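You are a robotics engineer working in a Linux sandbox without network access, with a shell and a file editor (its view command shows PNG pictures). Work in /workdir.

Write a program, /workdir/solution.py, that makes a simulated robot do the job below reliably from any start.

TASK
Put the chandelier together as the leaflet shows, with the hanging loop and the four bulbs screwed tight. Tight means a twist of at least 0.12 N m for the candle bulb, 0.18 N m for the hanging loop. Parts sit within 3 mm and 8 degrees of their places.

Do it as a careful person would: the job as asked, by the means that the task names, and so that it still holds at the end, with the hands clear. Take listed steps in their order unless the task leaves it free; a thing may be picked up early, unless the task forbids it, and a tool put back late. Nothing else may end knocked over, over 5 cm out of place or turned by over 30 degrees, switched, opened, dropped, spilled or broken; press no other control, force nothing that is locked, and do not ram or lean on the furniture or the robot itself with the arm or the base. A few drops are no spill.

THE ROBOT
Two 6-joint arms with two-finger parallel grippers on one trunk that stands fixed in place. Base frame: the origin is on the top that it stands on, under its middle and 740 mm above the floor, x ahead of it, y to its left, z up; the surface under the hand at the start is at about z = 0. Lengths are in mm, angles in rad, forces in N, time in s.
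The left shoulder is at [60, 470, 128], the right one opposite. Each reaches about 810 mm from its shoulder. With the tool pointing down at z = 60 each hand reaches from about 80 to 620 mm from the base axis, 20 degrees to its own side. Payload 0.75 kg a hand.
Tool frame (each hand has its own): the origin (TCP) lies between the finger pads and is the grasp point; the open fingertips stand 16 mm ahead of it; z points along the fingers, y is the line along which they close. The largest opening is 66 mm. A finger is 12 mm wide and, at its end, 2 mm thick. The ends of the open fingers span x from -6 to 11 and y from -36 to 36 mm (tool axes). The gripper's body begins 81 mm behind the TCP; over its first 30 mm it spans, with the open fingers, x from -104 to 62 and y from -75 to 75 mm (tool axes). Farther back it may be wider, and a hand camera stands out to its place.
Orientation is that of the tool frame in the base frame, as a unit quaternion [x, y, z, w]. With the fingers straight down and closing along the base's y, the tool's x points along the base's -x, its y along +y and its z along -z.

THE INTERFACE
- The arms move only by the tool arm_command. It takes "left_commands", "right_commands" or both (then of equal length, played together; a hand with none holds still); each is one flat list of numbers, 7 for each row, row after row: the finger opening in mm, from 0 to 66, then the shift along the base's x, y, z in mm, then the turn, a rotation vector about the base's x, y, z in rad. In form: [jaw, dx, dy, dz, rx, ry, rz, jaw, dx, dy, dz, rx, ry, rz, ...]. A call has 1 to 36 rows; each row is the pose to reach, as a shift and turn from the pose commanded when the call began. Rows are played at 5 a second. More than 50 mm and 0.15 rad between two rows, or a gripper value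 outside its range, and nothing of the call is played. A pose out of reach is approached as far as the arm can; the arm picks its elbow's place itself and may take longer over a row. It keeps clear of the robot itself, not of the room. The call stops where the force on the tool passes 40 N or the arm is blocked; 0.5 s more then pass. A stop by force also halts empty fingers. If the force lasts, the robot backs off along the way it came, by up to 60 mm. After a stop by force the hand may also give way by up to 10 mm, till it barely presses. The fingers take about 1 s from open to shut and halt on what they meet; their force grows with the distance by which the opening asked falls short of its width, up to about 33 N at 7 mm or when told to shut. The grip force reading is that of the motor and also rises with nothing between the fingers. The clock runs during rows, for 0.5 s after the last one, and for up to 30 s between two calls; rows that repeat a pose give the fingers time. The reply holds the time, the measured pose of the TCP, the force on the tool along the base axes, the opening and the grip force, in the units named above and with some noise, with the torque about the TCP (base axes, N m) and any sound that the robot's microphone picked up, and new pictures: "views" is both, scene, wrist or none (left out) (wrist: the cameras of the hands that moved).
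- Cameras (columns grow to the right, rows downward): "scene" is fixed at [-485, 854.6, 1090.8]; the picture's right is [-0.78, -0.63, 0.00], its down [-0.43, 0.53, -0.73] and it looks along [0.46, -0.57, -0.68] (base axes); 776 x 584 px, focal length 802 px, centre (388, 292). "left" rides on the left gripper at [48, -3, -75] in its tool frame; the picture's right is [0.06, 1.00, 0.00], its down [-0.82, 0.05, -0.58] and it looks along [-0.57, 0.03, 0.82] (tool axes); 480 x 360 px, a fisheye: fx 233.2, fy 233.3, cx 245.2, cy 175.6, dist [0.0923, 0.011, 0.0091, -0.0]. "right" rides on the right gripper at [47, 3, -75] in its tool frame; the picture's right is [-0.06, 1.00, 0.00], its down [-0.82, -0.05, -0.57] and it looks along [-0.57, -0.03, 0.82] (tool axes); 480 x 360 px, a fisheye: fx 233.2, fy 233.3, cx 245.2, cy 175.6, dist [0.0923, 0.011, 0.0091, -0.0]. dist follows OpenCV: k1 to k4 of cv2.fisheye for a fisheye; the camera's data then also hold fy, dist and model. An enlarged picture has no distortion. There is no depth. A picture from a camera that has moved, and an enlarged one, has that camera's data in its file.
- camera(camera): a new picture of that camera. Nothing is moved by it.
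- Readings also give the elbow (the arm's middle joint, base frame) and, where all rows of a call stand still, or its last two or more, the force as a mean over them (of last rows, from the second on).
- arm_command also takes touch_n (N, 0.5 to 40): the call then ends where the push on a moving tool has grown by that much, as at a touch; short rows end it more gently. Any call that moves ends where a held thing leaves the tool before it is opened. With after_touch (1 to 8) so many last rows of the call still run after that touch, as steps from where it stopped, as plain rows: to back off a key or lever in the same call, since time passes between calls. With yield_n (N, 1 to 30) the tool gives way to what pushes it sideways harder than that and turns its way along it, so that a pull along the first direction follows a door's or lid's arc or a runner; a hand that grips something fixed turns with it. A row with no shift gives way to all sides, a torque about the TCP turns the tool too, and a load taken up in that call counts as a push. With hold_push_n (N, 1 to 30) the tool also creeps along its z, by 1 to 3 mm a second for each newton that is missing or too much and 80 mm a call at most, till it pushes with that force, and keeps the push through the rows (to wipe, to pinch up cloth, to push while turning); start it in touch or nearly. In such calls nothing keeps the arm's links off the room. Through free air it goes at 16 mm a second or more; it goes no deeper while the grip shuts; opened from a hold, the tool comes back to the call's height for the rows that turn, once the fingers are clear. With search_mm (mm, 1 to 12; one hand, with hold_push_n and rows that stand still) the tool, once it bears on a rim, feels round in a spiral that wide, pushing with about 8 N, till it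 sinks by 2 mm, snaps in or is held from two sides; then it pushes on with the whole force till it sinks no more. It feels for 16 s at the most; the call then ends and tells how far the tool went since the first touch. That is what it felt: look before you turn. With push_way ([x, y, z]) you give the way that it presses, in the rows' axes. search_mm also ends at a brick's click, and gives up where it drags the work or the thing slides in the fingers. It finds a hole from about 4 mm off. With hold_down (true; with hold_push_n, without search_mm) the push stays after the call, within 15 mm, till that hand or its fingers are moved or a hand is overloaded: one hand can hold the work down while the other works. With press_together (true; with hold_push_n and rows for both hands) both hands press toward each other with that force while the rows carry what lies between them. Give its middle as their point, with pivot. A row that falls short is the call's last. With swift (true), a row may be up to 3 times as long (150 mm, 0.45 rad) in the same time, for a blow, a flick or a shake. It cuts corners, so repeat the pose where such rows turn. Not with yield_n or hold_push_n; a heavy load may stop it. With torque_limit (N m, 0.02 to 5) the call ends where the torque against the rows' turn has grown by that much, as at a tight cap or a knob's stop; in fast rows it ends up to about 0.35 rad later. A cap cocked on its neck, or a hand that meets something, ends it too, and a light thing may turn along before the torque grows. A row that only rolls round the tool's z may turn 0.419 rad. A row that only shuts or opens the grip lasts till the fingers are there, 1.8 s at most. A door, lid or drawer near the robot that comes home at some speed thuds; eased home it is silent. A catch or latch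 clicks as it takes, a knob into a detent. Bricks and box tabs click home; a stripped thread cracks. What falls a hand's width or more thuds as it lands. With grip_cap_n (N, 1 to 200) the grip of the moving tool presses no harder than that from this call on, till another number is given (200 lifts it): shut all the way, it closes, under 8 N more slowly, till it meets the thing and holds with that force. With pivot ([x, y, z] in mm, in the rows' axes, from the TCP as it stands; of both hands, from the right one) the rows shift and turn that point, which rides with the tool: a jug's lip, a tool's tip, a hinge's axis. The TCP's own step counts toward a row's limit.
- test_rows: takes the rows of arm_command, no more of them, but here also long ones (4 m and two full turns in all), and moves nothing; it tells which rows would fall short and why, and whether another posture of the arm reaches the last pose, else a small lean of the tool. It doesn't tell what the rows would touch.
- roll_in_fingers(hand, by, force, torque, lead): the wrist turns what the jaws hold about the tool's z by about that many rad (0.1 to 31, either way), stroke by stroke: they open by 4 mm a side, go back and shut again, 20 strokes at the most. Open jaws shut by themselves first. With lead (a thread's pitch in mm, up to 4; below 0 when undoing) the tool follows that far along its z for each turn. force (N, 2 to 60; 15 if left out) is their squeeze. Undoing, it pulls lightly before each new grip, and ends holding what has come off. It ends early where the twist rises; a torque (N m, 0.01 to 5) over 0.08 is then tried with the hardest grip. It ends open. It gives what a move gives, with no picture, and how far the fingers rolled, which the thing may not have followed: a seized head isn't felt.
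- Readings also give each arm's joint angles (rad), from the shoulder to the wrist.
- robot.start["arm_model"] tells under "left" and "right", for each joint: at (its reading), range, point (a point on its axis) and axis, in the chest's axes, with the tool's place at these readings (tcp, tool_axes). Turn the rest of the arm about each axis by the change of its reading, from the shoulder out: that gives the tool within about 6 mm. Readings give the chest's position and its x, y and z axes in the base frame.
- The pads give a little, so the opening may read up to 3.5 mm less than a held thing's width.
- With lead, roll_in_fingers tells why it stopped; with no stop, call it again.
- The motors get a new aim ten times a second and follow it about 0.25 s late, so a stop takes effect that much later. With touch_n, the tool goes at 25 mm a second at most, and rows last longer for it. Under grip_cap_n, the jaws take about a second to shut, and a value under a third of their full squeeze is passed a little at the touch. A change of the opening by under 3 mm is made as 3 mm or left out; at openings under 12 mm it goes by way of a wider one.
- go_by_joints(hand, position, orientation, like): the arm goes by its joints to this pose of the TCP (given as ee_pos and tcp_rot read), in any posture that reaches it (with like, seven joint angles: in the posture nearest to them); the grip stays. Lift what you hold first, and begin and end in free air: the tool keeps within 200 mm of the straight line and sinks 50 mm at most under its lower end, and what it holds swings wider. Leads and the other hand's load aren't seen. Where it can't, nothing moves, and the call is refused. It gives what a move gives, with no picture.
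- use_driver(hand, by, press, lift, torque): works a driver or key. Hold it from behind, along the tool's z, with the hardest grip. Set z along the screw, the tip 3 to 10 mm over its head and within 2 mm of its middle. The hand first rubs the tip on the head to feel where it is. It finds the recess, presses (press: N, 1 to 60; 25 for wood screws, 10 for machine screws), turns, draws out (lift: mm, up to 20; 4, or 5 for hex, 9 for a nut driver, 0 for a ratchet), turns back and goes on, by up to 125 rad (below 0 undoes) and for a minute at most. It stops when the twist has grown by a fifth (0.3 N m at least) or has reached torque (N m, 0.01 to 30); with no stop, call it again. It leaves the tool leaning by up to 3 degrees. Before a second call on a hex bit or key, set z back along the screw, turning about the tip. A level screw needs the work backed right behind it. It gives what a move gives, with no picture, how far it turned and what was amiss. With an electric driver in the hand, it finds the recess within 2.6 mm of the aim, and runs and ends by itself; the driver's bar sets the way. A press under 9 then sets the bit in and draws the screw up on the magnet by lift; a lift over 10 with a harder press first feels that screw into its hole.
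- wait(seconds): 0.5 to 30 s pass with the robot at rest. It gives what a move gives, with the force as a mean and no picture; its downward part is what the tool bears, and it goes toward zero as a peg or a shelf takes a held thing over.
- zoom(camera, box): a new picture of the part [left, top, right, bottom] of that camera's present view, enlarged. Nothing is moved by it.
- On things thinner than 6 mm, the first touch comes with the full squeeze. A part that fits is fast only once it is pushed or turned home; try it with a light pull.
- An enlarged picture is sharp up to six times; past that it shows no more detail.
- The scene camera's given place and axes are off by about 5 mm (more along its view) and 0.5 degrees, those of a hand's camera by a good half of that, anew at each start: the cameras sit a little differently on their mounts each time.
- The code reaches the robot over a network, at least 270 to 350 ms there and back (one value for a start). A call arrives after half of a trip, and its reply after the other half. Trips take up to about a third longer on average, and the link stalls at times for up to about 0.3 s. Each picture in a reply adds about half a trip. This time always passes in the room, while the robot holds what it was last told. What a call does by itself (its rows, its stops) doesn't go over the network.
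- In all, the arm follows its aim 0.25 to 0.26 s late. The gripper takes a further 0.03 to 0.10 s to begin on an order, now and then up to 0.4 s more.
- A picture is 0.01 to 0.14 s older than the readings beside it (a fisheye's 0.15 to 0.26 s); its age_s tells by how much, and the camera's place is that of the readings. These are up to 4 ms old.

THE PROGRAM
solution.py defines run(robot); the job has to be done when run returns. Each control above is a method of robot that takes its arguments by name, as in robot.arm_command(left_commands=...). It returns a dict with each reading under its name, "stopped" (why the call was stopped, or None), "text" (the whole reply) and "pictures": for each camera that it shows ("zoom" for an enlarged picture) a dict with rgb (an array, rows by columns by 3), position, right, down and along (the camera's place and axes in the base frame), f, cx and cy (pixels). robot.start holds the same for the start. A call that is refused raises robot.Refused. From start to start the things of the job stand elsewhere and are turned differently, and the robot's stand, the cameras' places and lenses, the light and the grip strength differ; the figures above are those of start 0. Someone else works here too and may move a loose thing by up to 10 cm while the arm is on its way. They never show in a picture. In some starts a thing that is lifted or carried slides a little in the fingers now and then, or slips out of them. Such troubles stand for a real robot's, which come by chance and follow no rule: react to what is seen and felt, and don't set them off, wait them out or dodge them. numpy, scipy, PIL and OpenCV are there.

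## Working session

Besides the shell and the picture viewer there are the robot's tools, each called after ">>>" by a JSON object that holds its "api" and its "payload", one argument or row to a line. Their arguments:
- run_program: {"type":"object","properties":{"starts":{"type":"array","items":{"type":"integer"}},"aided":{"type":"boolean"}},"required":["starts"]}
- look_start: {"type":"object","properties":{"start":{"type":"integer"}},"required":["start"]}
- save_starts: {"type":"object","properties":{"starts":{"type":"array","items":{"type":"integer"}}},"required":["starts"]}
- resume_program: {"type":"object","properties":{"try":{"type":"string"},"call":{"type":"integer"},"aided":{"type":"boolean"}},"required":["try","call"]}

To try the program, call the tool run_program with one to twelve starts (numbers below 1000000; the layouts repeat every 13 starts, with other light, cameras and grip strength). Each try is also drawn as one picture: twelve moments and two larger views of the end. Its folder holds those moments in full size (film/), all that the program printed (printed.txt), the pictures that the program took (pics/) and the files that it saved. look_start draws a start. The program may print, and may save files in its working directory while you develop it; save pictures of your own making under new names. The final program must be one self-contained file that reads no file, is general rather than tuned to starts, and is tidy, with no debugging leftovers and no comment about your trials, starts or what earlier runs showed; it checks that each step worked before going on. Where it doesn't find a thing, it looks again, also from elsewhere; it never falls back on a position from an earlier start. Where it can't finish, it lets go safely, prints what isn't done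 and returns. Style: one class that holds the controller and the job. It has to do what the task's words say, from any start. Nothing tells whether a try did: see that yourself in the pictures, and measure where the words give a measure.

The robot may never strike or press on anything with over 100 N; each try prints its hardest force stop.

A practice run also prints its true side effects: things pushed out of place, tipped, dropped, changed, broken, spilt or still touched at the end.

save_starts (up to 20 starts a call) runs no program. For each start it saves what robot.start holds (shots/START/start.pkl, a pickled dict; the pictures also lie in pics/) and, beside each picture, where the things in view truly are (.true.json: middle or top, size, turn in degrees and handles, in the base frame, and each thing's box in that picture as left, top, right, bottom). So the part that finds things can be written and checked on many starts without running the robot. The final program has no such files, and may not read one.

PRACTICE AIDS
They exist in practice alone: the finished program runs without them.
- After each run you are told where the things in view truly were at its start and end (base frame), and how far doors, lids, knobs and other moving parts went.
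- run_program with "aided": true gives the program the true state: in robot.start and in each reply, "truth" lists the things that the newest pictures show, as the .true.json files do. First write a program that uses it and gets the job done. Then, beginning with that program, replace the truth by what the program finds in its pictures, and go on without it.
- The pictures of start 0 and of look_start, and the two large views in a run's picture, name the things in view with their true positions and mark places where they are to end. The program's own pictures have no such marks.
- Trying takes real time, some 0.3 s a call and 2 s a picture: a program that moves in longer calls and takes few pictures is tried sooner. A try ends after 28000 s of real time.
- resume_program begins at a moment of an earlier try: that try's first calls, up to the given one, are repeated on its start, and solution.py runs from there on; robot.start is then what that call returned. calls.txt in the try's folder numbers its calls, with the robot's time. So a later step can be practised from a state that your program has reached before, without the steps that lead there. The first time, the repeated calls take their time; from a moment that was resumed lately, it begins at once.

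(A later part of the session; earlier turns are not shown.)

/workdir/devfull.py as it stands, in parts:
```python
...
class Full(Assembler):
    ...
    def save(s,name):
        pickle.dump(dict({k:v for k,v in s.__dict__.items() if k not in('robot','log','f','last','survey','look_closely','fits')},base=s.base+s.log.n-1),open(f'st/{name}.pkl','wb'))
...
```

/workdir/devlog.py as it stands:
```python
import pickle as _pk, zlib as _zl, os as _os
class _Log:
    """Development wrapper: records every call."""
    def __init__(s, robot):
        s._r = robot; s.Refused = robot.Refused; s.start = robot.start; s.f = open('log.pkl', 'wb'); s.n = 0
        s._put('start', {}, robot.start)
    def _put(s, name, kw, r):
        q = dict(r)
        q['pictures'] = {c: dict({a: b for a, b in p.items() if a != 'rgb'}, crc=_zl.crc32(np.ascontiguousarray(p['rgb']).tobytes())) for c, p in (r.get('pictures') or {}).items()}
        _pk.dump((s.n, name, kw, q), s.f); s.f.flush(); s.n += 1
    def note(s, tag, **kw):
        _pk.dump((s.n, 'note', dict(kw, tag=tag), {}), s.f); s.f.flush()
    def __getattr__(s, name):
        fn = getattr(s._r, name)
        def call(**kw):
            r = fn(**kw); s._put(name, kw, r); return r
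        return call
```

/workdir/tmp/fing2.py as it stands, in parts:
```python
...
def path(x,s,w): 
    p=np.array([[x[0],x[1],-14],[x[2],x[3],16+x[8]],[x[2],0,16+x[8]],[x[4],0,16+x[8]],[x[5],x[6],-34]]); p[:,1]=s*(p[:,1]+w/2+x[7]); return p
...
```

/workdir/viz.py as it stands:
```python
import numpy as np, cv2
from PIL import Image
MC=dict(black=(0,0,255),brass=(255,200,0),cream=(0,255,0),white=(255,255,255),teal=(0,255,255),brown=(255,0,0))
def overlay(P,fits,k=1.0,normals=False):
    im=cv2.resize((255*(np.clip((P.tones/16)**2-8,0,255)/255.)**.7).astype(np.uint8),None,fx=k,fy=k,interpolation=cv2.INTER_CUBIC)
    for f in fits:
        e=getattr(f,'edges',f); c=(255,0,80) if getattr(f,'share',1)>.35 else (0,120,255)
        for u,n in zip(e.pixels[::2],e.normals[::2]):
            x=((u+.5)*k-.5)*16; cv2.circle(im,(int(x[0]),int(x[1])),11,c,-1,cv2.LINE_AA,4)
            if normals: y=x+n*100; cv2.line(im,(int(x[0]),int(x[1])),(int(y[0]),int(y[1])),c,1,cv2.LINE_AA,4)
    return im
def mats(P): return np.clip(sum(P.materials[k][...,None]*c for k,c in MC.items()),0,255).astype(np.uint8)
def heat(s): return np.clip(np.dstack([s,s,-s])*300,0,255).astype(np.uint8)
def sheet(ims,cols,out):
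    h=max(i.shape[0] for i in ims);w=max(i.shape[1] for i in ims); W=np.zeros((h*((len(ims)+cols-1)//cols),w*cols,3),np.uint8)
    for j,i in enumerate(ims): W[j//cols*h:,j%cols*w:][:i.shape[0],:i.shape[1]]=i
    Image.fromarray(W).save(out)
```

View /workdir/runs/039_start1000/film.png

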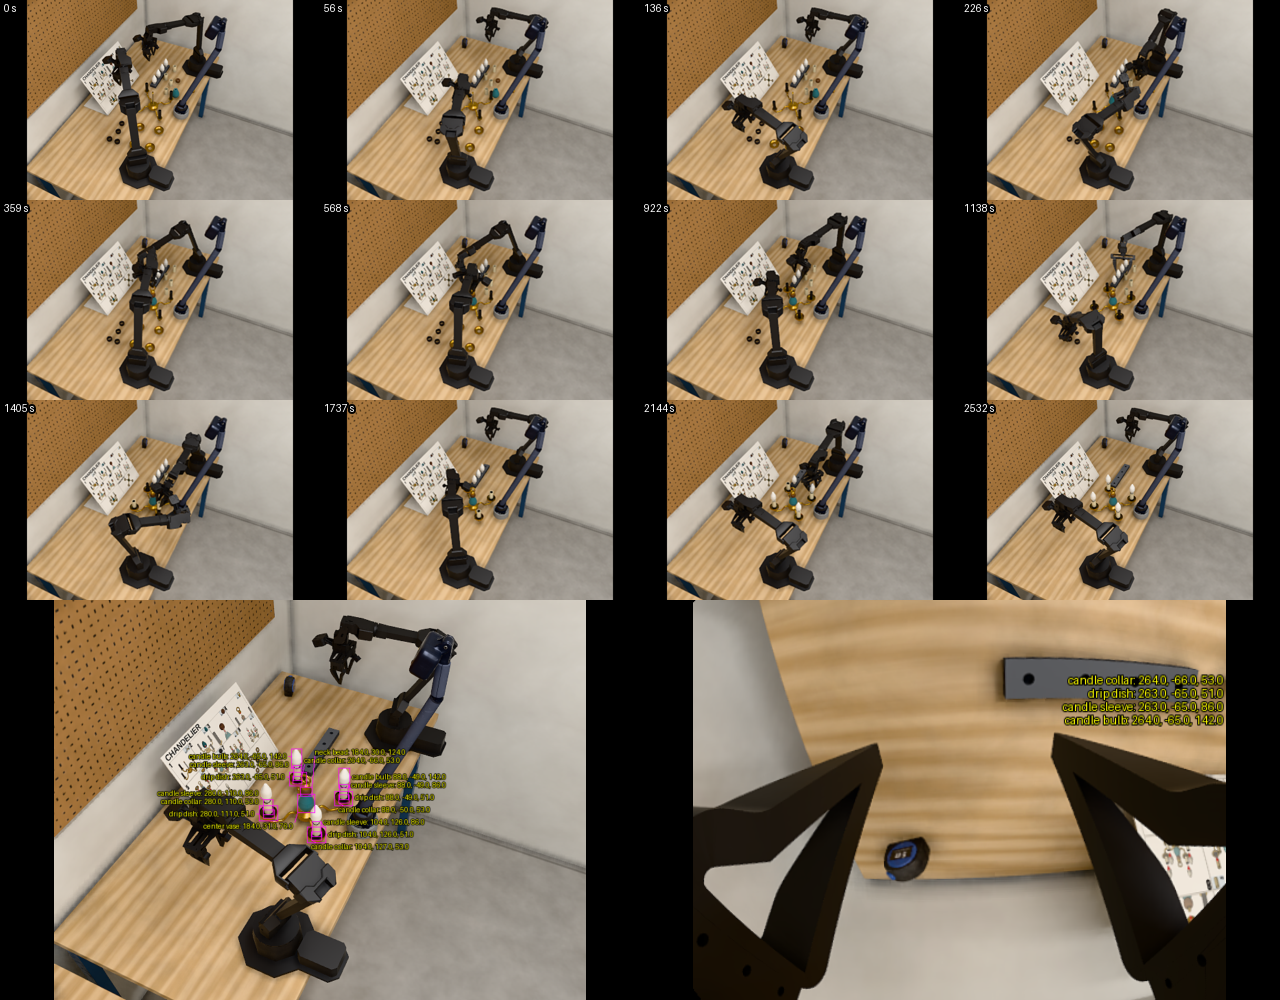

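```bash
cd /workdir && ls runs/039_start1000 runs/039_start1000/film && ls runs/039_start1000/pics | wc -l && head -c 1500 runs/039_start1000/calls.txt && cat runs/039_start1000/printed.txt | head; cat tmp/screwstat.py | head -40
```

```text
runs/039_start1000:
calls.txt
film
film.png
pics
printed.txt
solution.py

runs/039_start1000/film:
00_0s.png
01_56s.png
02_136s.png
03_226s.png
04_359s.png
05_568s.png
06_922s.png
07_1138s.png
08_1405s.png
09_1737s.png
10_2144s.png
11_2532s.png
568
1 5.4 s arm_command
2 10.8 s arm_command
3 15.9 s arm_command
4 16.3 s camera
5 22.1 s arm_command
6 22.5 s camera
7 30.5 s arm_command
8 30.8 s camera
9 35.4 s arm_command
10 35.7 s camera
11 39.0 s arm_command
12 39.3 s camera
13 46.2 s arm_command
14 46.6 s camera
15 50.2 s arm_command
16 50.7 s camera
17 56.4 s arm_command
18 56.8 s camera
19 61.9 s arm_command
20 66.9 s arm_command
21 67.2 s camera
22 72.9 s arm_command
23 73.2 s camera
24 81.0 s arm_command
25 81.4 s camera
26 86.6 s arm_command
27 86.9 s camera
28 90.1 s arm_command
29 90.4 s camera
30 97.3 s arm_command
31 97.8 s camera
32 101.4 s arm_command
33 101.7 s camera
34 107.3 s arm_command
35 107.7 s camera
36 113.0 s arm_command
37 135.7 s test_rows
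38 141.5 s arm_command
39 141.8 s camera
40 142.7 s zoom
41 144.8 s arm_command
42 147.9 s arm_command
43 149.5 s arm_command
44 149.9 s zoom
45 151.8 s arm_command
46 153.6 s arm_command
47 156.4 s arm_command
48 158.9 s arm_command
49 165.9 s arm_command
50 166.3 s test_rows
51 172.6 s arm_command
52 172.9 s zoom
53 173.4 s zoom
54 177.8 s arm_command
55 178.2 s zoom
56 178.7 s zoom
57 184.4 s arm_command
58 184.8 s zoom
59 185.3 s zoom
60 193.2 s arm_command
61 195.1 s arm_command
62 197.3 s arm_command
63 199.6 s arm_command
64 203.6 s arm_command
65 203.9 s zoom
66 204.5 s zoom
67 205.5 s test_rows
68 211.5 s arm_command
69 211.9 s camera
70 212.7 s zoom
71 214.5 s arm_command
72 216.8 s arm_command
73 218.4 s arm_command
74 220.2 s arm_command
75 220.6 s zSetback: the collar has slipped out of the fingers.
The chandelier is put together.
import re,glob,sys,numpy as np,collections
C=collections.Counter(); Z=collections.defaultdict(list); W=collections.defaultdict(list)
for d in sorted(sum([glob.glob(f'/workdir/runs/{n}_start*') for n in sys.argv[1:]],[])):
    try: T=open(d+'/dev.txt').read()
    except: continue
    for s in re.split(r'\n(?=\[\d+\]  SCREW)',T)[1:]:
        s=re.split(r'\n\[\d+\] (?:STEP|SETBACK| inspect)',s)[0]
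        m=re.search(r'look \w+ (\w+) at',s)
        if not m: continue
        kind=m.group(1); seq=''; parts=re.split(r'\n(?=\[\d+\]\s+look)',s)
        fr=np.mean([float(x) for x in re.findall(r'wind (\S+)',parts[1])][1:] or [0]) if len(parts)>1 else 0
        for p in parts[2:]:
            m=re.search(r'STOPPED stopped in row (\d+)',p); w=[float(x) for x in re.findall(r'wind (\S+)',p)]
            z=float(re.search(r'at \[\s*\S+\s+\S+\s+([^\]\s]+)',p).group(1))
            if m:
                tight=w and w[-1]>fr+(0.22 if kind=='bulb' else 0.34)-0.005
                seq+='T' if tight else 'x'
                if tight and seq.count('T')==1: Z[kind].append(z-(2.54 if kind=='bulb' else 1.5)*int(m.group(1))*0.125/6.28); W[kind].append(w[-1]-fr)
            else: seq+='.'
        C[kind,seq]+=1
for k,v in sorted(C.items()): print(k,v)
for k in Z: print(k,np.percentile(Z[k],[0,5,50,95,100]).round(1),np.percentile(W[k],[0,5,50,95,100]).round(2))
```

```bash
cd /workdir && ls runs/039_start1000/pics | tail -16 && cat runs/039_start1000/pics/$(ls runs/039_start1000/pics | grep json | tail -1) && tail -22 runs/039_start1000/calls.txt && cat mont.py | head -30
```

```text
966_zoom.json
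966_zoom.png
967_zoom.json
967_zoom.png
971_zoom.json
971_zoom.png
972_zoom.json
972_zoom.png
974_zoom.json
974_zoom.png
983_zoom.json
983_zoom.png
990_zoom.json
990_zoom.png
997_zoom.json
997_zoom.png
{"position": [311.2, -68.8, 227.0], "right": [-0.1176, -0.993, 0.0157], "down": [-0.8179, 0.1058, 0.5656], "along": [-0.5632, 0.0537, -0.8245], "f": 315.8, "cx": 238.1, "cy": 312.6, "age_s": 0.235}947 2461.8 s arm_command
948 2463.0 s arm_command
949 2465.2 s arm_command
950 2467.4 s arm_command
951 2470.3 s arm_command
952 2476.1 s arm_command
953 2480.3 s arm_command
954 2480.8 s zoom
955 2486.5 s arm_command
956 2486.8 s zoom
957 2494.5 s arm_command
958 2494.9 s zoom
959 2502.1 s arm_command
960 2507.3 s arm_command
961 2507.7 s zoom
962 2513.3 s arm_command
963 2513.7 s zoom
964 2520.9 s arm_command
965 2521.2 s zoom
966 2523.0 s wait
967 2524.4 s wait
968 2531.4 s arm_command
import sys
from PIL import Image, ImageDraw
def mont(files,out,cols=2,scale=1.0,label=True):
    ims=[Image.open(f).convert('RGB') for f in files]
    ims=[i.resize((int(i.width*scale),int(i.height*scale)),Image.LANCZOS) if scale!=1 else i for i in ims]
    w=max(i.width for i in ims);h=max(i.height for i in ims)
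    W=Image.new('RGB',(w*cols,h*((len(ims)+cols-1)//cols)))
    d=ImageDraw.Draw(W)
    for j,im in enumerate(ims):
        W.paste(im,((j%cols)*w,(j//cols)*h))
        if label: d.text(((j%cols)*w+3,(j//cols)*h+3),files[j].split('/')[-1],fill=(255,0,0))
    W.save(out)
if __name__=='__main__':
    mont(sys.argv[4:],sys.argv[1],int(sys.argv[2]),float(sys.argv[3]))
```

```bash
cd /workdir && cat > tmp/ends.py <<'E'
import sys,glob,re
sys.path.insert(0,'/workdir')
from mont import mont
from PIL import Image, ImageDraw
run=sys.argv[1]; picks=[int(v) for v in sys.argv[3:]]
files=[]
ds=sorted(glob.glob(f'/workdir/runs/{run}_start*'))
for d in ds:
    z=sorted(glob.glob(d+'/pics/*_zoom.png'),key=lambda f:int(f.split('/')[-1].split('_')[0]))
    files+=[z[k] for k in picks]
cols=5
ims=[Image.open(f).convert('RGB').resize((380,380),Image.LANCZOS) for f in files]
W=Image.new('RGB',(380*cols,380*((len(ims)+cols-1)//cols)));D=ImageDraw.Draw(W)
for j,(im,f) in enumerate(zip(ims,files)):
    W.paste(im,((j%cols)*380,(j//cols)*380));D.text(((j%cols)*380+3,(j//cols)*380+3),f.split('/')[-3]+' '+f.split('/')[-1],fill=(255,0,0))
W.save(sys.argv[2])
E
python3 tmp/ends.py 039 tmp/a.png -6; ls runs/039_start1000/pics | sort -n | tail -14
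```

```text
1011_zoom.json
1011_zoom.png
1021_zoom.json
1021_zoom.png
1023_zoom.json
1023_zoom.png
1025_zoom.json
1025_zoom.png
1029_zoom.json
1029_zoom.png
1031_zoom.json
1031_zoom.png
1033_zoom.json
1033_zoom.png
```

View /workdir/tmp/a.png

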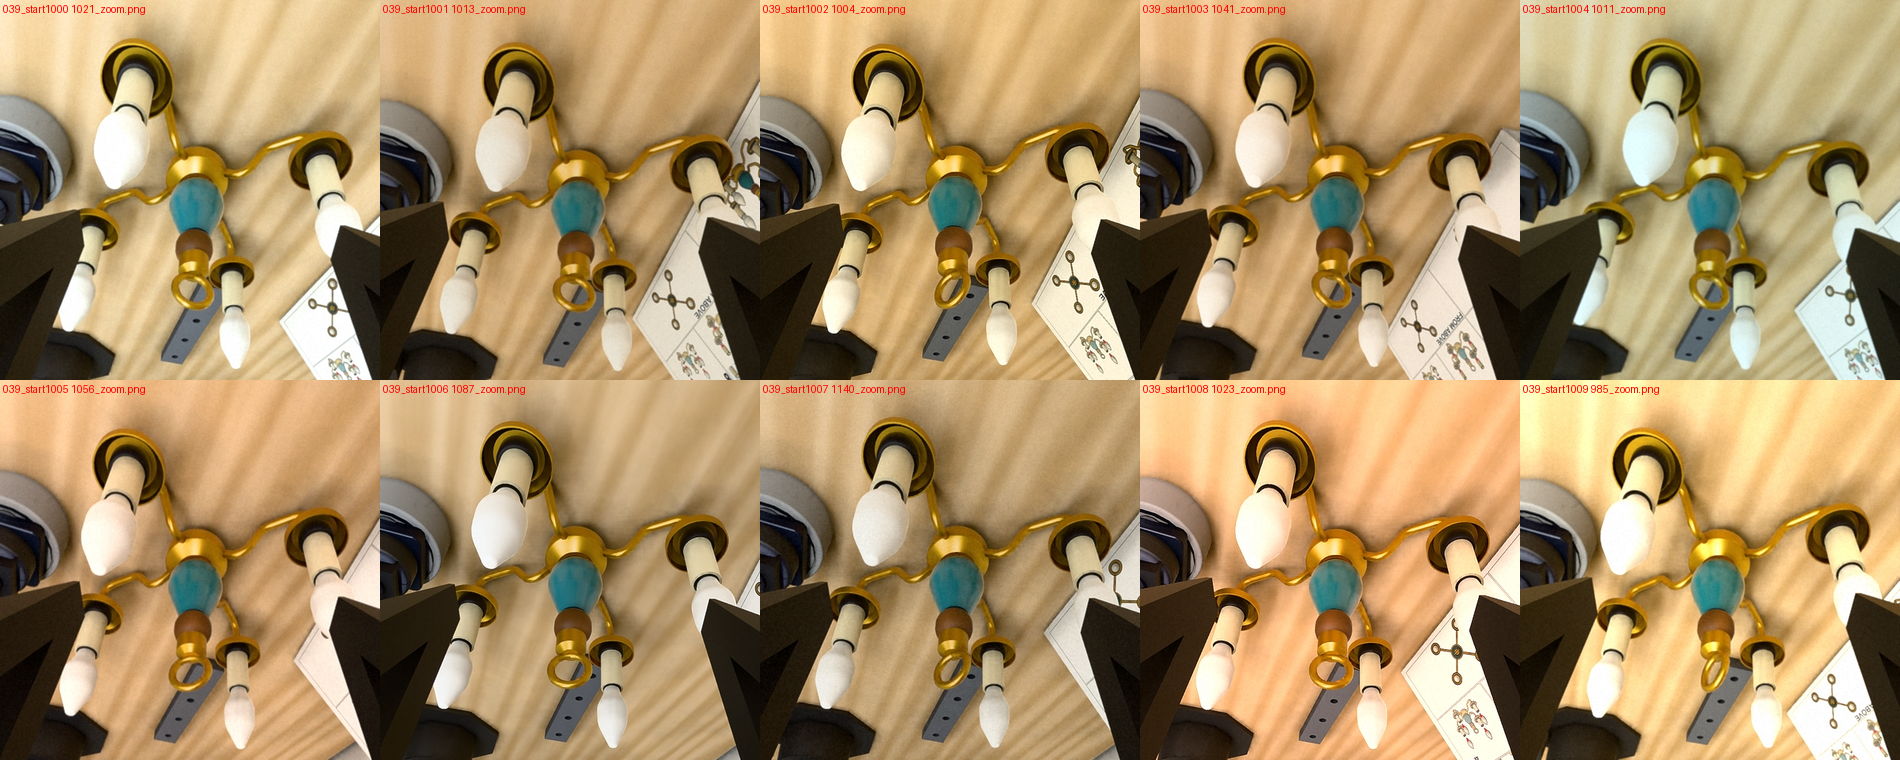

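```bash
cd /workdir && for s in 1005 1006 1007; do sed -n 34,48p runs/039_start$s/calls.txt | tr '\n' ';'; echo; ls runs/039_start$s/pics | grep png | sort -n | sed -n 17,26p | tr '\n' ' '; echo; done; grep -n wait runs/039_start1000/calls.txt; python3 tmp/screwstat.py 030 033 037 038; grep -l "slipped" runs/0[23]*/printed.txt runs/0[23]*/dev.txt 2>/dev/null | tr '\n' ' '
```

```text
34 107.7 s arm_command;35 108.0 s camera;36 113.0 s arm_command;37 136.9 s test_rows;38 143.2 s arm_command;39 143.6 s camera;40 144.5 s zoom;41 146.1 s wait;42 148.7 s arm_command;43 155.1 s arm_command;44 160.0 s arm_command;45 160.3 s zoom;46 166.0 s arm_command;47 166.3 s zoom;48 173.8 s arm_command;
045_right.png 047_right.png 050_right.png 055_right.png 056_zoom.png 063_zoom.png 066_zoom.png 068_zoom.png 072_zoom.png 075_zoom.png 
34 107.7 s arm_command;35 108.0 s camera;36 113.1 s arm_command;37 136.6 s test_rows;38 142.8 s arm_command;39 143.1 s camera;40 143.8 s zoom;41 145.5 s wait;42 148.2 s arm_command;43 154.5 s arm_command;44 159.6 s arm_command;45 159.9 s zoom;46 165.4 s arm_command;47 165.7 s zoom;48 173.2 s arm_command;
045_right.png 047_right.png 050_right.png 055_right.png 056_zoom.png 063_zoom.png 066_zoom.png 068_zoom.png 072_zoom.png 075_zoom.png 
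34 103.2 s arm_command;35 103.5 s camera;36 108.6 s arm_command;37 132.1 s test_rows;38 138.8 s arm_command;39 139.1 s camera;40 139.7 s zoom;41 141.2 s wait;42 143.8 s arm_command;43 150.4 s arm_command;44 155.2 s arm_command;45 155.5 s zoom;46 161.2 s arm_command;47 161.4 s zoom;48 169.0 s arm_command;
044_right.png 046_right.png 049_right.png 054_right.png 055_zoom.png 062_zoom.png 065_zoom.png 067_zoom.png 071_zoom.png 074_zoom.png 
388:388 971.4 s wait
966:966 2523.0 s wait
967:967 2524.4 s wait
('bulb', '') 2
('bulb', '.') 4
('bulb', '..') 1
('bulb', '...') 2
('bulb', '.....') 1
('bulb', '....T') 125
('bulb', '....TTTTTTTTTT.') 1
('bulb', '....TTTTTTTTTTT') 2
('bulb', '....x') 1
('bulb', '..T') 1
('bulb', '.T') 1
('bulb', '.TTT.') 1
('bulb', 'T') 2
('loop', '..') 3
('loop', '............T') 1
('loop', '...........T') 26
('loop', '...........x') 3
('loop', '..........T') 11
('loop', '.T') 2
('loop', '.xT') 1
loop [136.8 137.  137.8 138.4 138.5] [0.42 0.42 0.47 0.52 0.54]
bulb [ 97.3  98.   98.8  99.8 100.9] [0.22 0.22 0.29 0.42 0.51]
runs/032_start124/printed.txt runs/032_start125/printed.txt runs/033_start130/printed.txt runs/033_start135/printed.txt runs/033_start138/printed.txt runs/035_start145/printed.txt runs/035_start147/printed.txt runs/037_start162/printed.txt runs/037_start165/printed.txt runs/037_start166/printed.txt runs/039_start1000/printed.txt runs/032_start124/dev.txt runs/032_start125/dev.txt runs/033_start130/dev.txt runs/033_start135/dev.txt runs/033_start138/dev.txt runs/035_start145/dev.txt runs/035_start147/dev.txt runs/037_start162/dev.txt runs/037_start165/dev.txt runs/037_start166/dev.txt 
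```

```bash
cd /workdir && ls runs/039_start1000/pics | grep png | sort -n | awk -F_ '$1>395 && $1<425' | tr '\n' ' '; sed -n 372,402p runs/039_start1000/calls.txt | tr '\n' ';'; python3 mont.py tmp/a.png 6 0.66 runs/039_start1005/pics/0{47,55}_right.png runs/039_start1006/pics/0{47,55}_right.png runs/039_start1007/pics/0{46,54}_right.png runs/039_start1005/pics/000_scene.png 2>&1 | tail -1; ls runs/039_start1005/pics | sort -n | head -40 | grep png | tr '\n' ' '; ls runs/039_start1005/film runs/039_start1006/film runs/039_start1007/film | tr '\n' ' '
```

```text
399_zoom.png 407_zoom.png 408_zoom.png 413_zoom.png 414_zoom.png 416_zoom.png 417_zoom.png 421_zoom.png 422_zoom.png 372 940.0 s zoom;373 940.5 s zoom;374 941.9 s test_rows;375 950.1 s arm_command;376 951.3 s arm_command;377 951.6 s camera;378 952.4 s zoom;379 954.3 s arm_command;380 956.3 s arm_command;381 957.9 s arm_command;382 958.3 s zoom;383 960.1 s arm_command;384 961.8 s arm_command;385 964.8 s arm_command;386 967.3 s arm_command;387 970.1 s arm_command;388 971.4 s wait;389 973.7 s arm_command;390 976.5 s arm_command;391 981.7 s arm_command;392 985.9 s arm_command;393 986.2 s zoom;394 991.8 s arm_command;395 992.1 s zoom;396 999.8 s arm_command;397 1000.1 s zoom;398 1007.1 s arm_command;399 1012.2 s arm_command;400 1012.5 s zoom;401 1018.0 s arm_command;402 1018.4 s zoom;000_left.png 000_right.png 000_scene.png 007_left.png 010_left.png 013_left.png 015_left.png 018_left.png 021_left.png 023_left.png 026_left.png 031_right.png 034_right.png 037_right.png 040_right.png 042_right.png 045_right.png 047_right.png 050_right.png 055_right.png runs/039_start1005/film: 00_0s.png 01_57s.png 02_137s.png 03_232s.png 04_376s.png 05_578s.png 06_937s.png 07_1153s.png 08_1424s.png 09_1763s.png 10_2167s.png 11_2603s.png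  runs/039_start1006/film: 00_0s.png 01_56s.png 02_137s.png 03_226s.png 04_380s.png 05_582s.png 06_942s.png 07_1163s.png 08_1438s.png 09_1777s.png 10_2201s.png 11_2684s.png  runs/039_start1007/film: 00_0s.png 01_59s.png 02_140s.png 03_251s.png 04_393s.png 05_604s.png 06_933s.png 07_1158s.png 08_1428s.png 09_1758s.png 10_2164s.png 11_2639s.png 
```

```bash
cd /workdir && ls runs/039_start1000/pics | grep png | sort -n | awk -F_ '$1>424 && $1<462' | tr '\n' ' '; python3 mont.py tmp/a.png 4 0.8 runs/039_start1005/pics/0{34,55}_right.png runs/039_start1006/pics/0{34,55}_right.png runs/039_start1007/pics/0{33,54}_right.png $(ls runs/039_start1000/pics/*.png | awk -F/ '{split($NF,a,"_"); if (a[1]>424 && a[1]<445) print a[1], $0}' | sort -n | cut -d' ' -f2 | head -6)
```

```text
426_left.png 427_zoom.png 431_zoom.png 443_zoom.png 445_zoom.png 447_zoom.png 450_zoom.png 452_zoom.png 455_zoom.png 457_left.png 459_left.png 461_left.png 
```

View /workdir/tmp/a.png

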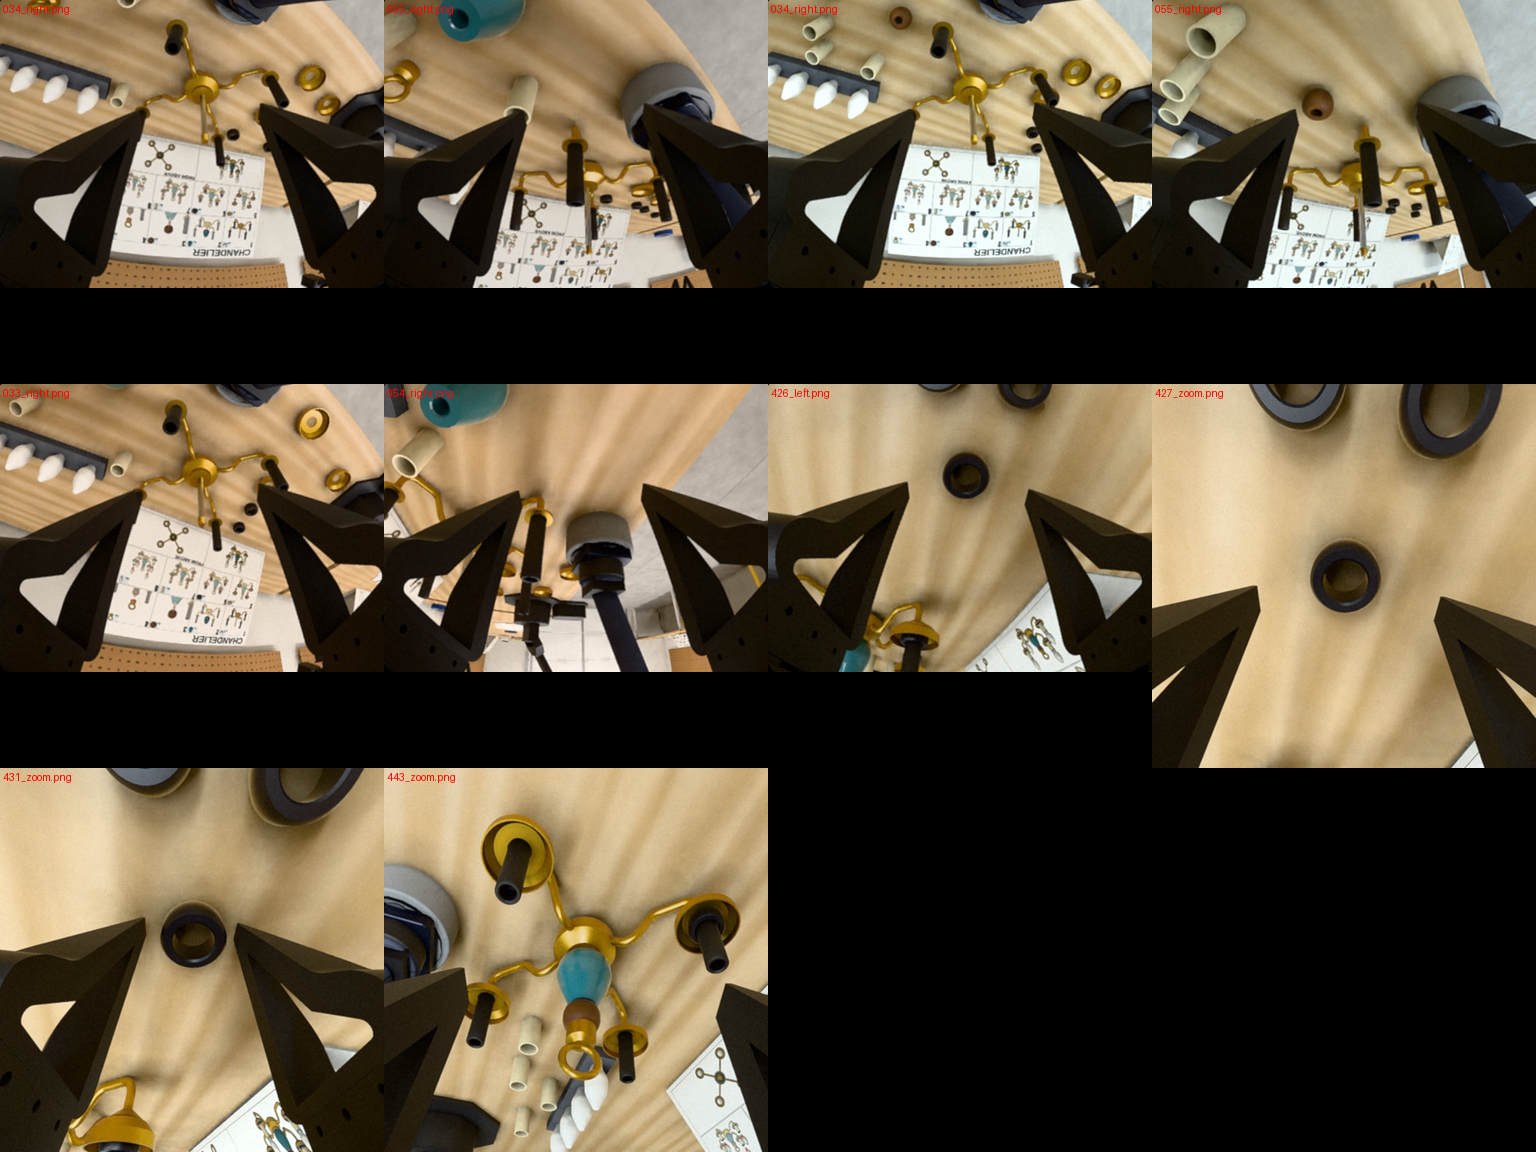

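```bash
cd /workdir && cat dev_plain.py tmp/sol_mix.py; sed -n 1,200p devfull.py; for r in 035_start145 035_start147 037_start162 037_start165 037_start166 033_start130 033_start135 033_start138; do echo "== $r"; grep -n -i -B3 -A3 "slipped" runs/$r/dev.txt | cut -c1-170 | head -16; done
```

```text
import sys; sys.path.insert(0,'/workdir')
from devfull import *
def run(robot): go(Full(robot))
import sys; sys.path.insert(0,'/workdir')
from devfull import *
class Topple(Faulty):
    def topple(s,part,rng):
        leans=(-0.6,-0.5,-0.35,0,0.3) if part.kind in('dish','collar','bead') else (0,-0.2,0.3,0.5)
        plans=sorted([p for arm in s.arms for lean in leans for p in s.grips(arm,part,lean)[:4]],key=lambda p:p.cost+8*leans.index(p.lean))
        plan=next((p for p in plans if s.allowed(p.arm,[s.approach(p,h) for h in (40,20,0)])),None)
        if plan is None: raise Setback('no topple plan')
        home=part.pose[:3,3]*[1,1,0]; s.pick(plan); arm=plan.arm; cyl=s.obstacles([arm]); opts=[]
        want={'dish':2.1,'collar':1.57,'bead':1.5}.get(part.kind,1.1); lean=min(s.lean(arm)+want,1.45)
        for k in range(3000):
            off=rng.normal(0,25+k/30,3)*[1,1,0]; t=pose(home+off,hand_axes(rng.uniform(0,6.3),lean))
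            t=raised(t,max(5-underside(part.kind,t@part.pose),15-bottom(t,HAND_BALLS))+rng.uniform(0,k/60))
            mid=apply(t@part.pose,PIECES[part.kind][0].middle)*[1,1,0]
            if s.room(mid[None],cyl)[0]>GRIPS[part.kind].width/2+12 and s.crowding(arm,t,OPEN,cyl,4)<np.inf and s.allowed(arm,[raised(t,90),t]): break
        else: raise Setback('no topple')
        s.travel(arm,raised(t,20)); s.slide(arm,t,5); s.p('TOPPLE',part.kind,'at',t[:3,3],'tilt %.2f'%(lean-s.lean(arm)))
        s.set_fingers(arm,66); s.lose(part); arm.load=None; s.slide(arm,raised(t,70)); raise Setback('toppled')
    def fetch(s,seat):
        if s.fault('topple') and s.loose(seat.kind):
            parts=s.loose(seat.kind); s.topple(parts[s.rng.integers(len(parts))],s.rng)
        super().fetch(seat)
    def deliver(s,arm,seat):
        if s.fault('drop'):
            # let go in mid air a little beside where it was picked
            t=raised(s.where(arm),s.rng.uniform(10,40)); t=pose(s.rng.normal(0,12,3)*[1,1,0])@t; s.slide(arm,t); s.set_fingers(arm,66); s.lose(arm.load); arm.load=None; raise Setback('dropped')
        super().deliver(arm,seat)
    def plan(s,parts,seat):
        p=super().plan(parts,seat)
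        if p is None: s.p('  no plan',[(b.kind,s.where(b)[:2,3].round().tolist(),bool(s.has_fallen(b))) for b in parts],'table' if seat.parent is None else 'seat')
        return p
def run(robot):
    n=int(os.getcwd().split('start')[-1]); A=Topple(robot); rng=A.rng=np.random.default_rng(n); A.faults={}
    if n%3:
        A.faults={int(rng.choice([0,0,1,2])):'drop',11+int(rng.integers(4)):'drop',15+int(rng.integers(0,4)):'topple' if n%3==1 else 'drop'}
    A.p('FAULTS',A.faults); go(A)
"""dev wrapper for whole runs: compact log, overlays, snapshots for resume"""
import os; os.environ.setdefault('OMP_NUM_THREADS','1'); os.environ.setdefault('OPENBLAS_NUM_THREADS','1')
import sys,time,pickle,traceback; sys.path.insert(0,'/workdir')
from core import *
import viz
cv2.setNumThreads(1)
exec(open('/workdir/devlog.py').read())
np.set_printoptions(suppress=True,linewidth=200,precision=1)
NM={'drip dish':'dish','candle collar':'collar','candle sleeve':'sleeve','center vase':'vase','neck bead':'bead','candle bulb':'bulb'}
class Full(Assembler):
    base=0
    def __init__(s,robot):
        s.np=0; s.init(robot); super().__init__(s.log)
    def init(s,robot):
        s.log=s.robot=_Log(robot); os.makedirs('ov',exist_ok=True); os.makedirs('st',exist_ok=True); s.f=open('dev.txt','w',buffering=1); s.truth=None; s.last=robot.start
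    def p(s,*a): print(f'[{s.base+s.log.n-1}]',*a,file=s.f)
    def read(s,r):
        s.last=r
        if r.get('stopped'): s.p('  STOPPED',r['stopped'][:110])
        for l in r['text'].split('\n'):
            if 'sound' in l.lower() or 'heard' in l.lower(): s.p('  SOUND',l[:100])
        return super().read(r)
    def match(s,Ps,*a,**k):
        super().match(Ps,*a,**k); fits=[P.fits for P in Ps]
        if not getattr(s,'quiet',0): s.show(Ps,fits)
        return fits
    def show(s,Ps,fits):
        for P,F in zip(Ps,fits):
            s.np+=1
            viz.Image.fromarray(viz.overlay(P,F)).save(f'ov/{s.np:03d}.jpg',quality=88)
            s.p(f'    pic {s.np}',P.arm.name[0],' '.join(f'{b.kind}:{share_found([f for f in F if f.body is b]):.2f}' for b in s.known() if any(f.body is b for f in F)))
    def match_load(s,Ps,part):
        s.quiet=1; s.n_hyp=0
        try: super().match_load(Ps,part)
        finally: s.quiet=0
        s.show(Ps,[s.observe(P,s.spread,3) for P in Ps]); s.p(f'    load seen {part.seen:.2f}','searched' if s.n_hyp else '')
    n_hyp=0
    def restore(s,x): s.n_hyp+=1; super().restore(x)
    def take_picture(s,*a,**k):
        P=super().take_picture(*a,**k); return P
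    def fr(s): return f'frame {s.frame.pose[:2,3]} {np.degrees(turn_vector(s.frame.pose[:3,:3])[2]):.1f}'
    def held(s,a):
        b=a.load; return f'held {apply(b.pose,GRIPS[b.kind].height*UP)} lean {np.arctan2(-b.pose[0,2],-b.pose[2,2]):.2f} w {a.opening} f {s.last[a.name+"_grasp_force"]}'
    def survey(s):
        super().survey(); s.p('SURVEY',s.fr(),'leaflet',None if s.leaflet is None else s.leaflet[:2,3],[(b.kind,None if b.pose is None else b.pose[:2,3].round().tolist()) for b in s.parts],'t',s.last['clock'])
    def save(s,name):
        pickle.dump(dict({k:v for k,v in s.__dict__.items() if k not in('robot','log','f','last','survey','look_closely','fits')},base=s.base+s.log.n-1),open(f'st/{name}.pkl','wb'))
    def complete(s,seat):
        k=[i for i,x in enumerate(s.seats) if x is seat][0]
        if seat.attempts==1: s.save(k)
        s.k=k; s.p('STEP',k,seat.kind,'t',s.last.get('clock'),'cpu',round(time.process_time())); super().complete(seat)
    def pick(s,p):
        s.p(' pick',p.part.kind,p.arm.name,s.where(p.part)[:2,3],'lean',round(p.lean,2),'hd',round(np.degrees(p.heading)),'cost',round(p.cost,2)); super().pick(p); s.p(' picked',s.held(p.arm))
    def settle(s,a,goal,tol):
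        n=s.log.n; super().settle(a,goal,tol); t=s.where(a); s.p('   settle',tol,'n',s.log.n-n,'err',apply(t,s.tip(a))-apply(goal,s.tip(a)),f'{np.linalg.norm(difference(t,goal)[3:]):.3f}')
    def watch(s,a,t):
        r=super().watch(a,t); s.p('  watch',r,a.name,s.where(a.camera)[:3,3]-t); return r
    def enter(s,a,seat,goal,eyes):
        s.seat=seat; super().enter(a,seat,goal,eyes); s.p('  entered')
    def look_closely(s,arms,t,bodies,*k):
        r=super().look_closely(arms,t,bodies,*k); b=bodies[0]; txt=''
        if b.kind!='frame':
            P=inverse(s.frame.pose)@s.where(b); q=min((P[:3,3]-x.place[:3,3] for x in s.seats),key=np.linalg.norm); txt=f'{b.kind} at {q} tilt {np.degrees(P[:2,2])} '+(s.held(b.parent) if b.parent is not None and b.parent.kind=='hand' else '')
        s.p('   look',r,txt,s.fr(),'F',s.last[arms[0].name+'_contact_force']); return r
    def leave(s,part,start,seat):
        s.p('  let go at',start[:3,3]-s.over(seat,seat.rest),'table' if seat.parent is None else ''); super().leave(part,start,seat)
    def attempt(s,action,*a,**k):
        def logged(*a):
            try: action(*a)
            except (Setback,s.robot.Refused) as e: s.p('SETBACK in',action.__name__,':',str(e)[:300]); raise
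        return super().attempt(logged,*a,**k)
    def inspect(s,*a):
        s.p(' inspect'); seats=[x for x in s.seats if x.part is not None]; parts=[x.part for x in seats]; s.sc=[]
        def lk(*a): r=Assembler.look_closely(s,*a); s.sc.append([b.seen for b in [s.frame]+parts]); return r
        s.look_closely=lk
        try: super().inspect(*a)
        finally: del s.look_closely
        sc=np.array(s.sc); s.p(' INSPECTED',len(sc),' '.join(f'{b.kind}:{m:.2f}'+('' if b.pose is not None else '(LOST)') for b,m in zip([s.frame]+parts,sc.mean(0)+sc.max(0))),'todo',len(s.to_do()))
        s.p('   places',' '.join(f'{x.kind}{(inverse(x.place)@x.part.pose)[:3,3]}' for x in seats if x.part is not None))
    def screw(s,seat):
        s.save('screw%d'%[i for i,x in enumerate(s.seats) if x is seat][0]); s.p(' SCREW'); super().screw(seat)
    def drive(s,a,tools,*k,**o):
        r=super().drive(a,tools,*k,**o)
        if 'torque_limit' in o: s.p('  stroke',a.name,'q6',a.joints[5].round(2),'M',r[a.name+'_moment'],'F',r[a.name+'_contact_force'],'w',a.opening)
        return r
    def wind(s,a):
        m=super().wind(a); s.p('   wind',m); return m
    def recover(s,*a):
        s.p(' recover'); s.save(f'setback{s.base+s.log.n-1}'); super().recover(*a)
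    def set_down(s,a): s.p(' set down',a.load.kind); super().set_down(a)
    def search(s,*a,**k):
        s.p(' search',[b.kind for b in s.missing()]); super().search(*a,**k); s.p(' searched, missing',[b.kind for b in s.missing()])
    def examine(s,part):
        s.p('  examine',part.kind,part.pose[:3,3],'axis',part.pose[:3,2]*10); s.quiet=1; s.tries=[]
        try: super().examine(part)
        finally: s.quiet=0
        s.p('  examined',None if part.pose is None else (apply(part.pose,PIECES[part.kind][0].middle),'tilt %.2f hd %.0f'%(np.arccos(min(part.pose[2,2],1)),np.degrees(np.arctan2(*part.pose[1::-1,2])))),' | '.join(s.tries)); del s.tries
    def try_out(s,Ps,part,guesses):
        R=super().try_out(Ps,part,guesses)
        if hasattr(s,'tries'):
            v=np.array([r[0] for r in R]); s.tries.append('up %.2f lying '%v[0]+' '.join('%d'%(100*x) for x in v[1:]))
            b=s.snapshot(); s.restore(R[v.argmax()][1]); s.show(Ps,[s.observe(P,s.spread,3) for P in Ps]); s.restore(b)
        return R
    def lay_down(s,a): s.p(' lay down',a.load.kind,'held %.2f'%s.lean(a)); super().lay_down(a)
    def lose(s,part): P=s.where(part); s.p('  lose',part.kind,P[:3,3],'tilt %.2f'%np.arccos(min(P[2,2],1))); super().lose(part)
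    def park(s,a,*k): s.p('  park',a.name); super().park(a,*k)
def restore(robot,path,cls=Full):
    A=cls.__new__(cls); A.__dict__.update(pickle.load(open(path,'rb'))); A.init(robot); A.survey=lambda: None; return A
def go(A):
    try: A.assemble()
    except Exception: traceback.print_exc(file=A.f); print(traceback.format_exc()[-600:])
    A.p('END t',A.last.get('clock'),'cpu',round(time.process_time()),'pics',A.np)

class Faulty(Full):
    """injects faults: {step: kind}"""
    faults={}
    def fault(s,kind):
        if s.faults.get(getattr(s,'k',None))==kind: del s.faults[s.k]; s.p('FAULT',kind); return True
    def fetch(s,seat):
        if s.fault('phantom'):
            part=s.loose(seat.kind)[0]; s.lose(part); part.last=pose(s.over(seat,130)); raise Setback('phantom')
        super().fetch(seat)
    def enter(s,a,seat,*k):
        if s.fault('enter'): raise Setback('injected before entry')
        if s.fault('down'): a.load.puts=3; raise Setback('injected: set down')
        if s.fault('dropon'):
            super().enter(a,seat,*k); a.order=min(GRIPS[seat.kind].width+12,66); s.send(a,[a.aim]*6); raise Setback('dropped on seat')
        super().enter(a,seat,*k)
    def sits(s,seat):
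        if seat.parent is not None and seat.kind not in THREADS and s.fault('reseat'): s.again=2
        if getattr(s,'again',0) and seat.kind not in THREADS: s.again-=1; return False
        return super().sits(seat)
    def wind(s,a):
        if a.order==0 and s.fault('screw'): raise Setback('injected in screw')
        return super().wind(a)
    def regrip(s,a,seat):
        r=super().regrip(a,seat)
        if s.fault('regrip'): raise Setback('injected in regrip')
        return r
== 035_start145
225-[274]    settle 0.8 n 0 err [-0.5 -0.   0.2] 0.013
226-[276]  picked held [2.7 0.  8. ] lean 0.01 w 57.0 f 21.1
227-[277]   STOPPED stopped in row 4 (left hand): the held thing left the tool; the commanded pose is now the measured one
228:[277] SETBACK in complete : the dish has slipped out of the fingers
229-[277]  recover
230-[281]  inspect
231-[281]   park right
== 035_start147
313-[375]  picked held [ 2.7  0.  10.1] lean 0.00 w 31.5 f 22.8
314-[376]   STOPPED stopped in row 12 (left hand): the held thing left the tool; the commanded pose is now the measured one
315-[376]   SOUND heard: thud
316:[376] SETBACK in complete : the collar has slipped out of the fingers
317-[376]  recover
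318-[379]  inspect
319-[379]   park right
== 037_start162
33-[44]    look True vase at [ -15.1 -102.6    0.4] tilt [-0.1  0.1]  frame [187.5  30.1] -0.6 F [-1.2, -1.9, 0.6]
34-[44]    settle 0.8 n 0 err [ 0.6 -0.2  0.6] 0.006
35-[46]   STOPPED stopped in row 8 (right hand): the held thing left the tool; the commanded pose is now the measured one
36:[46] SETBACK in complete : the vase has slipped out of the fingers
37-[46]  recover
38-[47]   lose vase [  83.3 -159.1   24.7] tilt 0.00
39-[49]  inspect
== 037_start165
95-[111]    look True loop at [  -0.3 -291.     0.3] tilt [-0.1  0.1]  frame [189.1  29.2] 0.4 F [0.0, 0.1, -0.8]
96-[111]    settle 0.8 n 0 err [ 0.1 -0.4  0.7] 0.004
97-[113]   STOPPED stopped in row 9 (right hand): the held thing left the tool; the commanded pose is now the measured one
98:[113] SETBACK in complete : the loop has slipped out of the fingers
99-[113]  recover
100-[114]   lose loop [ 105.1 -334.2   44.4] tilt 0.00
101-[116]  inspect
== 037_start166
413-[477]    look True dish at [128.5 282.4  -0.4] tilt [-0.   0.1]  frame [182.3  28.3] 0.3 F [0.8, 0.6, -0.1]
414-[478]    settle 0.8 n 1 err [ 0.8  0.1 -0.3] 0.004
415-[480]   STOPPED stopped in row 6 (left hand): the held thing left the tool; the commanded pose is now the measured one
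416:[480] SETBACK in complete : the dish has slipped out of the fingers
417-[480]  recover
418-[481]   lose dish [395.6 399.9  23.8] tilt 0.01
419-[483]  inspect
== 033_start130
211-[252]    look True dish at [-90.6 119.6  -0.5] tilt [-0.1  0. ]  frame [179.2  31.7] -0.4 F [0.1, -2.2, -1.0]
212-[254]    settle 0.8 n 2 err [ 0.7 -0.3 -0.7] 0.005
213-[256]   STOPPED stopped in row 8 (left hand): the held thing left the tool; the commanded pose is now the measured one
214:[256] SETBACK in complete : the dish has slipped out of the fingers
215-[256]  recover
216-[259]  inspect
217-[259]   park right
--
1394-[1920]  searched, missing ['bulb']
1395-[1920] STEP 8 collar t 5238.5 cpu 451
1396-[1920]  set down bulb
1397:[1921] SETBACK in complete : the bulb has slipped out of the fingers
1398-[1921]  recover
1399-[1924]   let go at [ 0.5  0.7 -6.8] 
1400-[1924]  inspect
== 033_start135
937-[1073]     load seen 0.83 
938-[1073]    look True bulb at [ 24.3 -98.7  26.2] tilt [-0.6 -0.4] held [ -3.   -0.7 -13.7] lean 0.19 w 28.0 f 17.4 frame [177.2  33.4] -6.0 F [1.5, 1.6, -0.8]
939-[1073]    settle 0.6 n 0 err [ 0.5 -0.  -0.1] 0.014
940:[1076] SETBACK in complete : the bulb has slipped out of the fingers
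941-[1076]  recover
942-[1080]  inspect
943-[1080]   park right
== 033_start138
455-[525]    look True collar at [  0.1  -0.1 108.6] tilt [  3.3 -22.5] held [ 0.5 -0.   8.3] lean 0.39 w 31.0 f 19.7 frame [188.6  30.6] -0.0 F [0.2, 0.5, 0.3]
456-[525]   entered
457-[526]   STOPPED stopped in row 7 (left hand): the force on the tool changed by as much as was asked; the commanded pose now li
458:[527] SETBACK in complete : the collar has slipped out of the fingers
459-[527]  recover
460-[530]   let go at [  0.  -11.1  23. ] 
461-[530]  inspect
```

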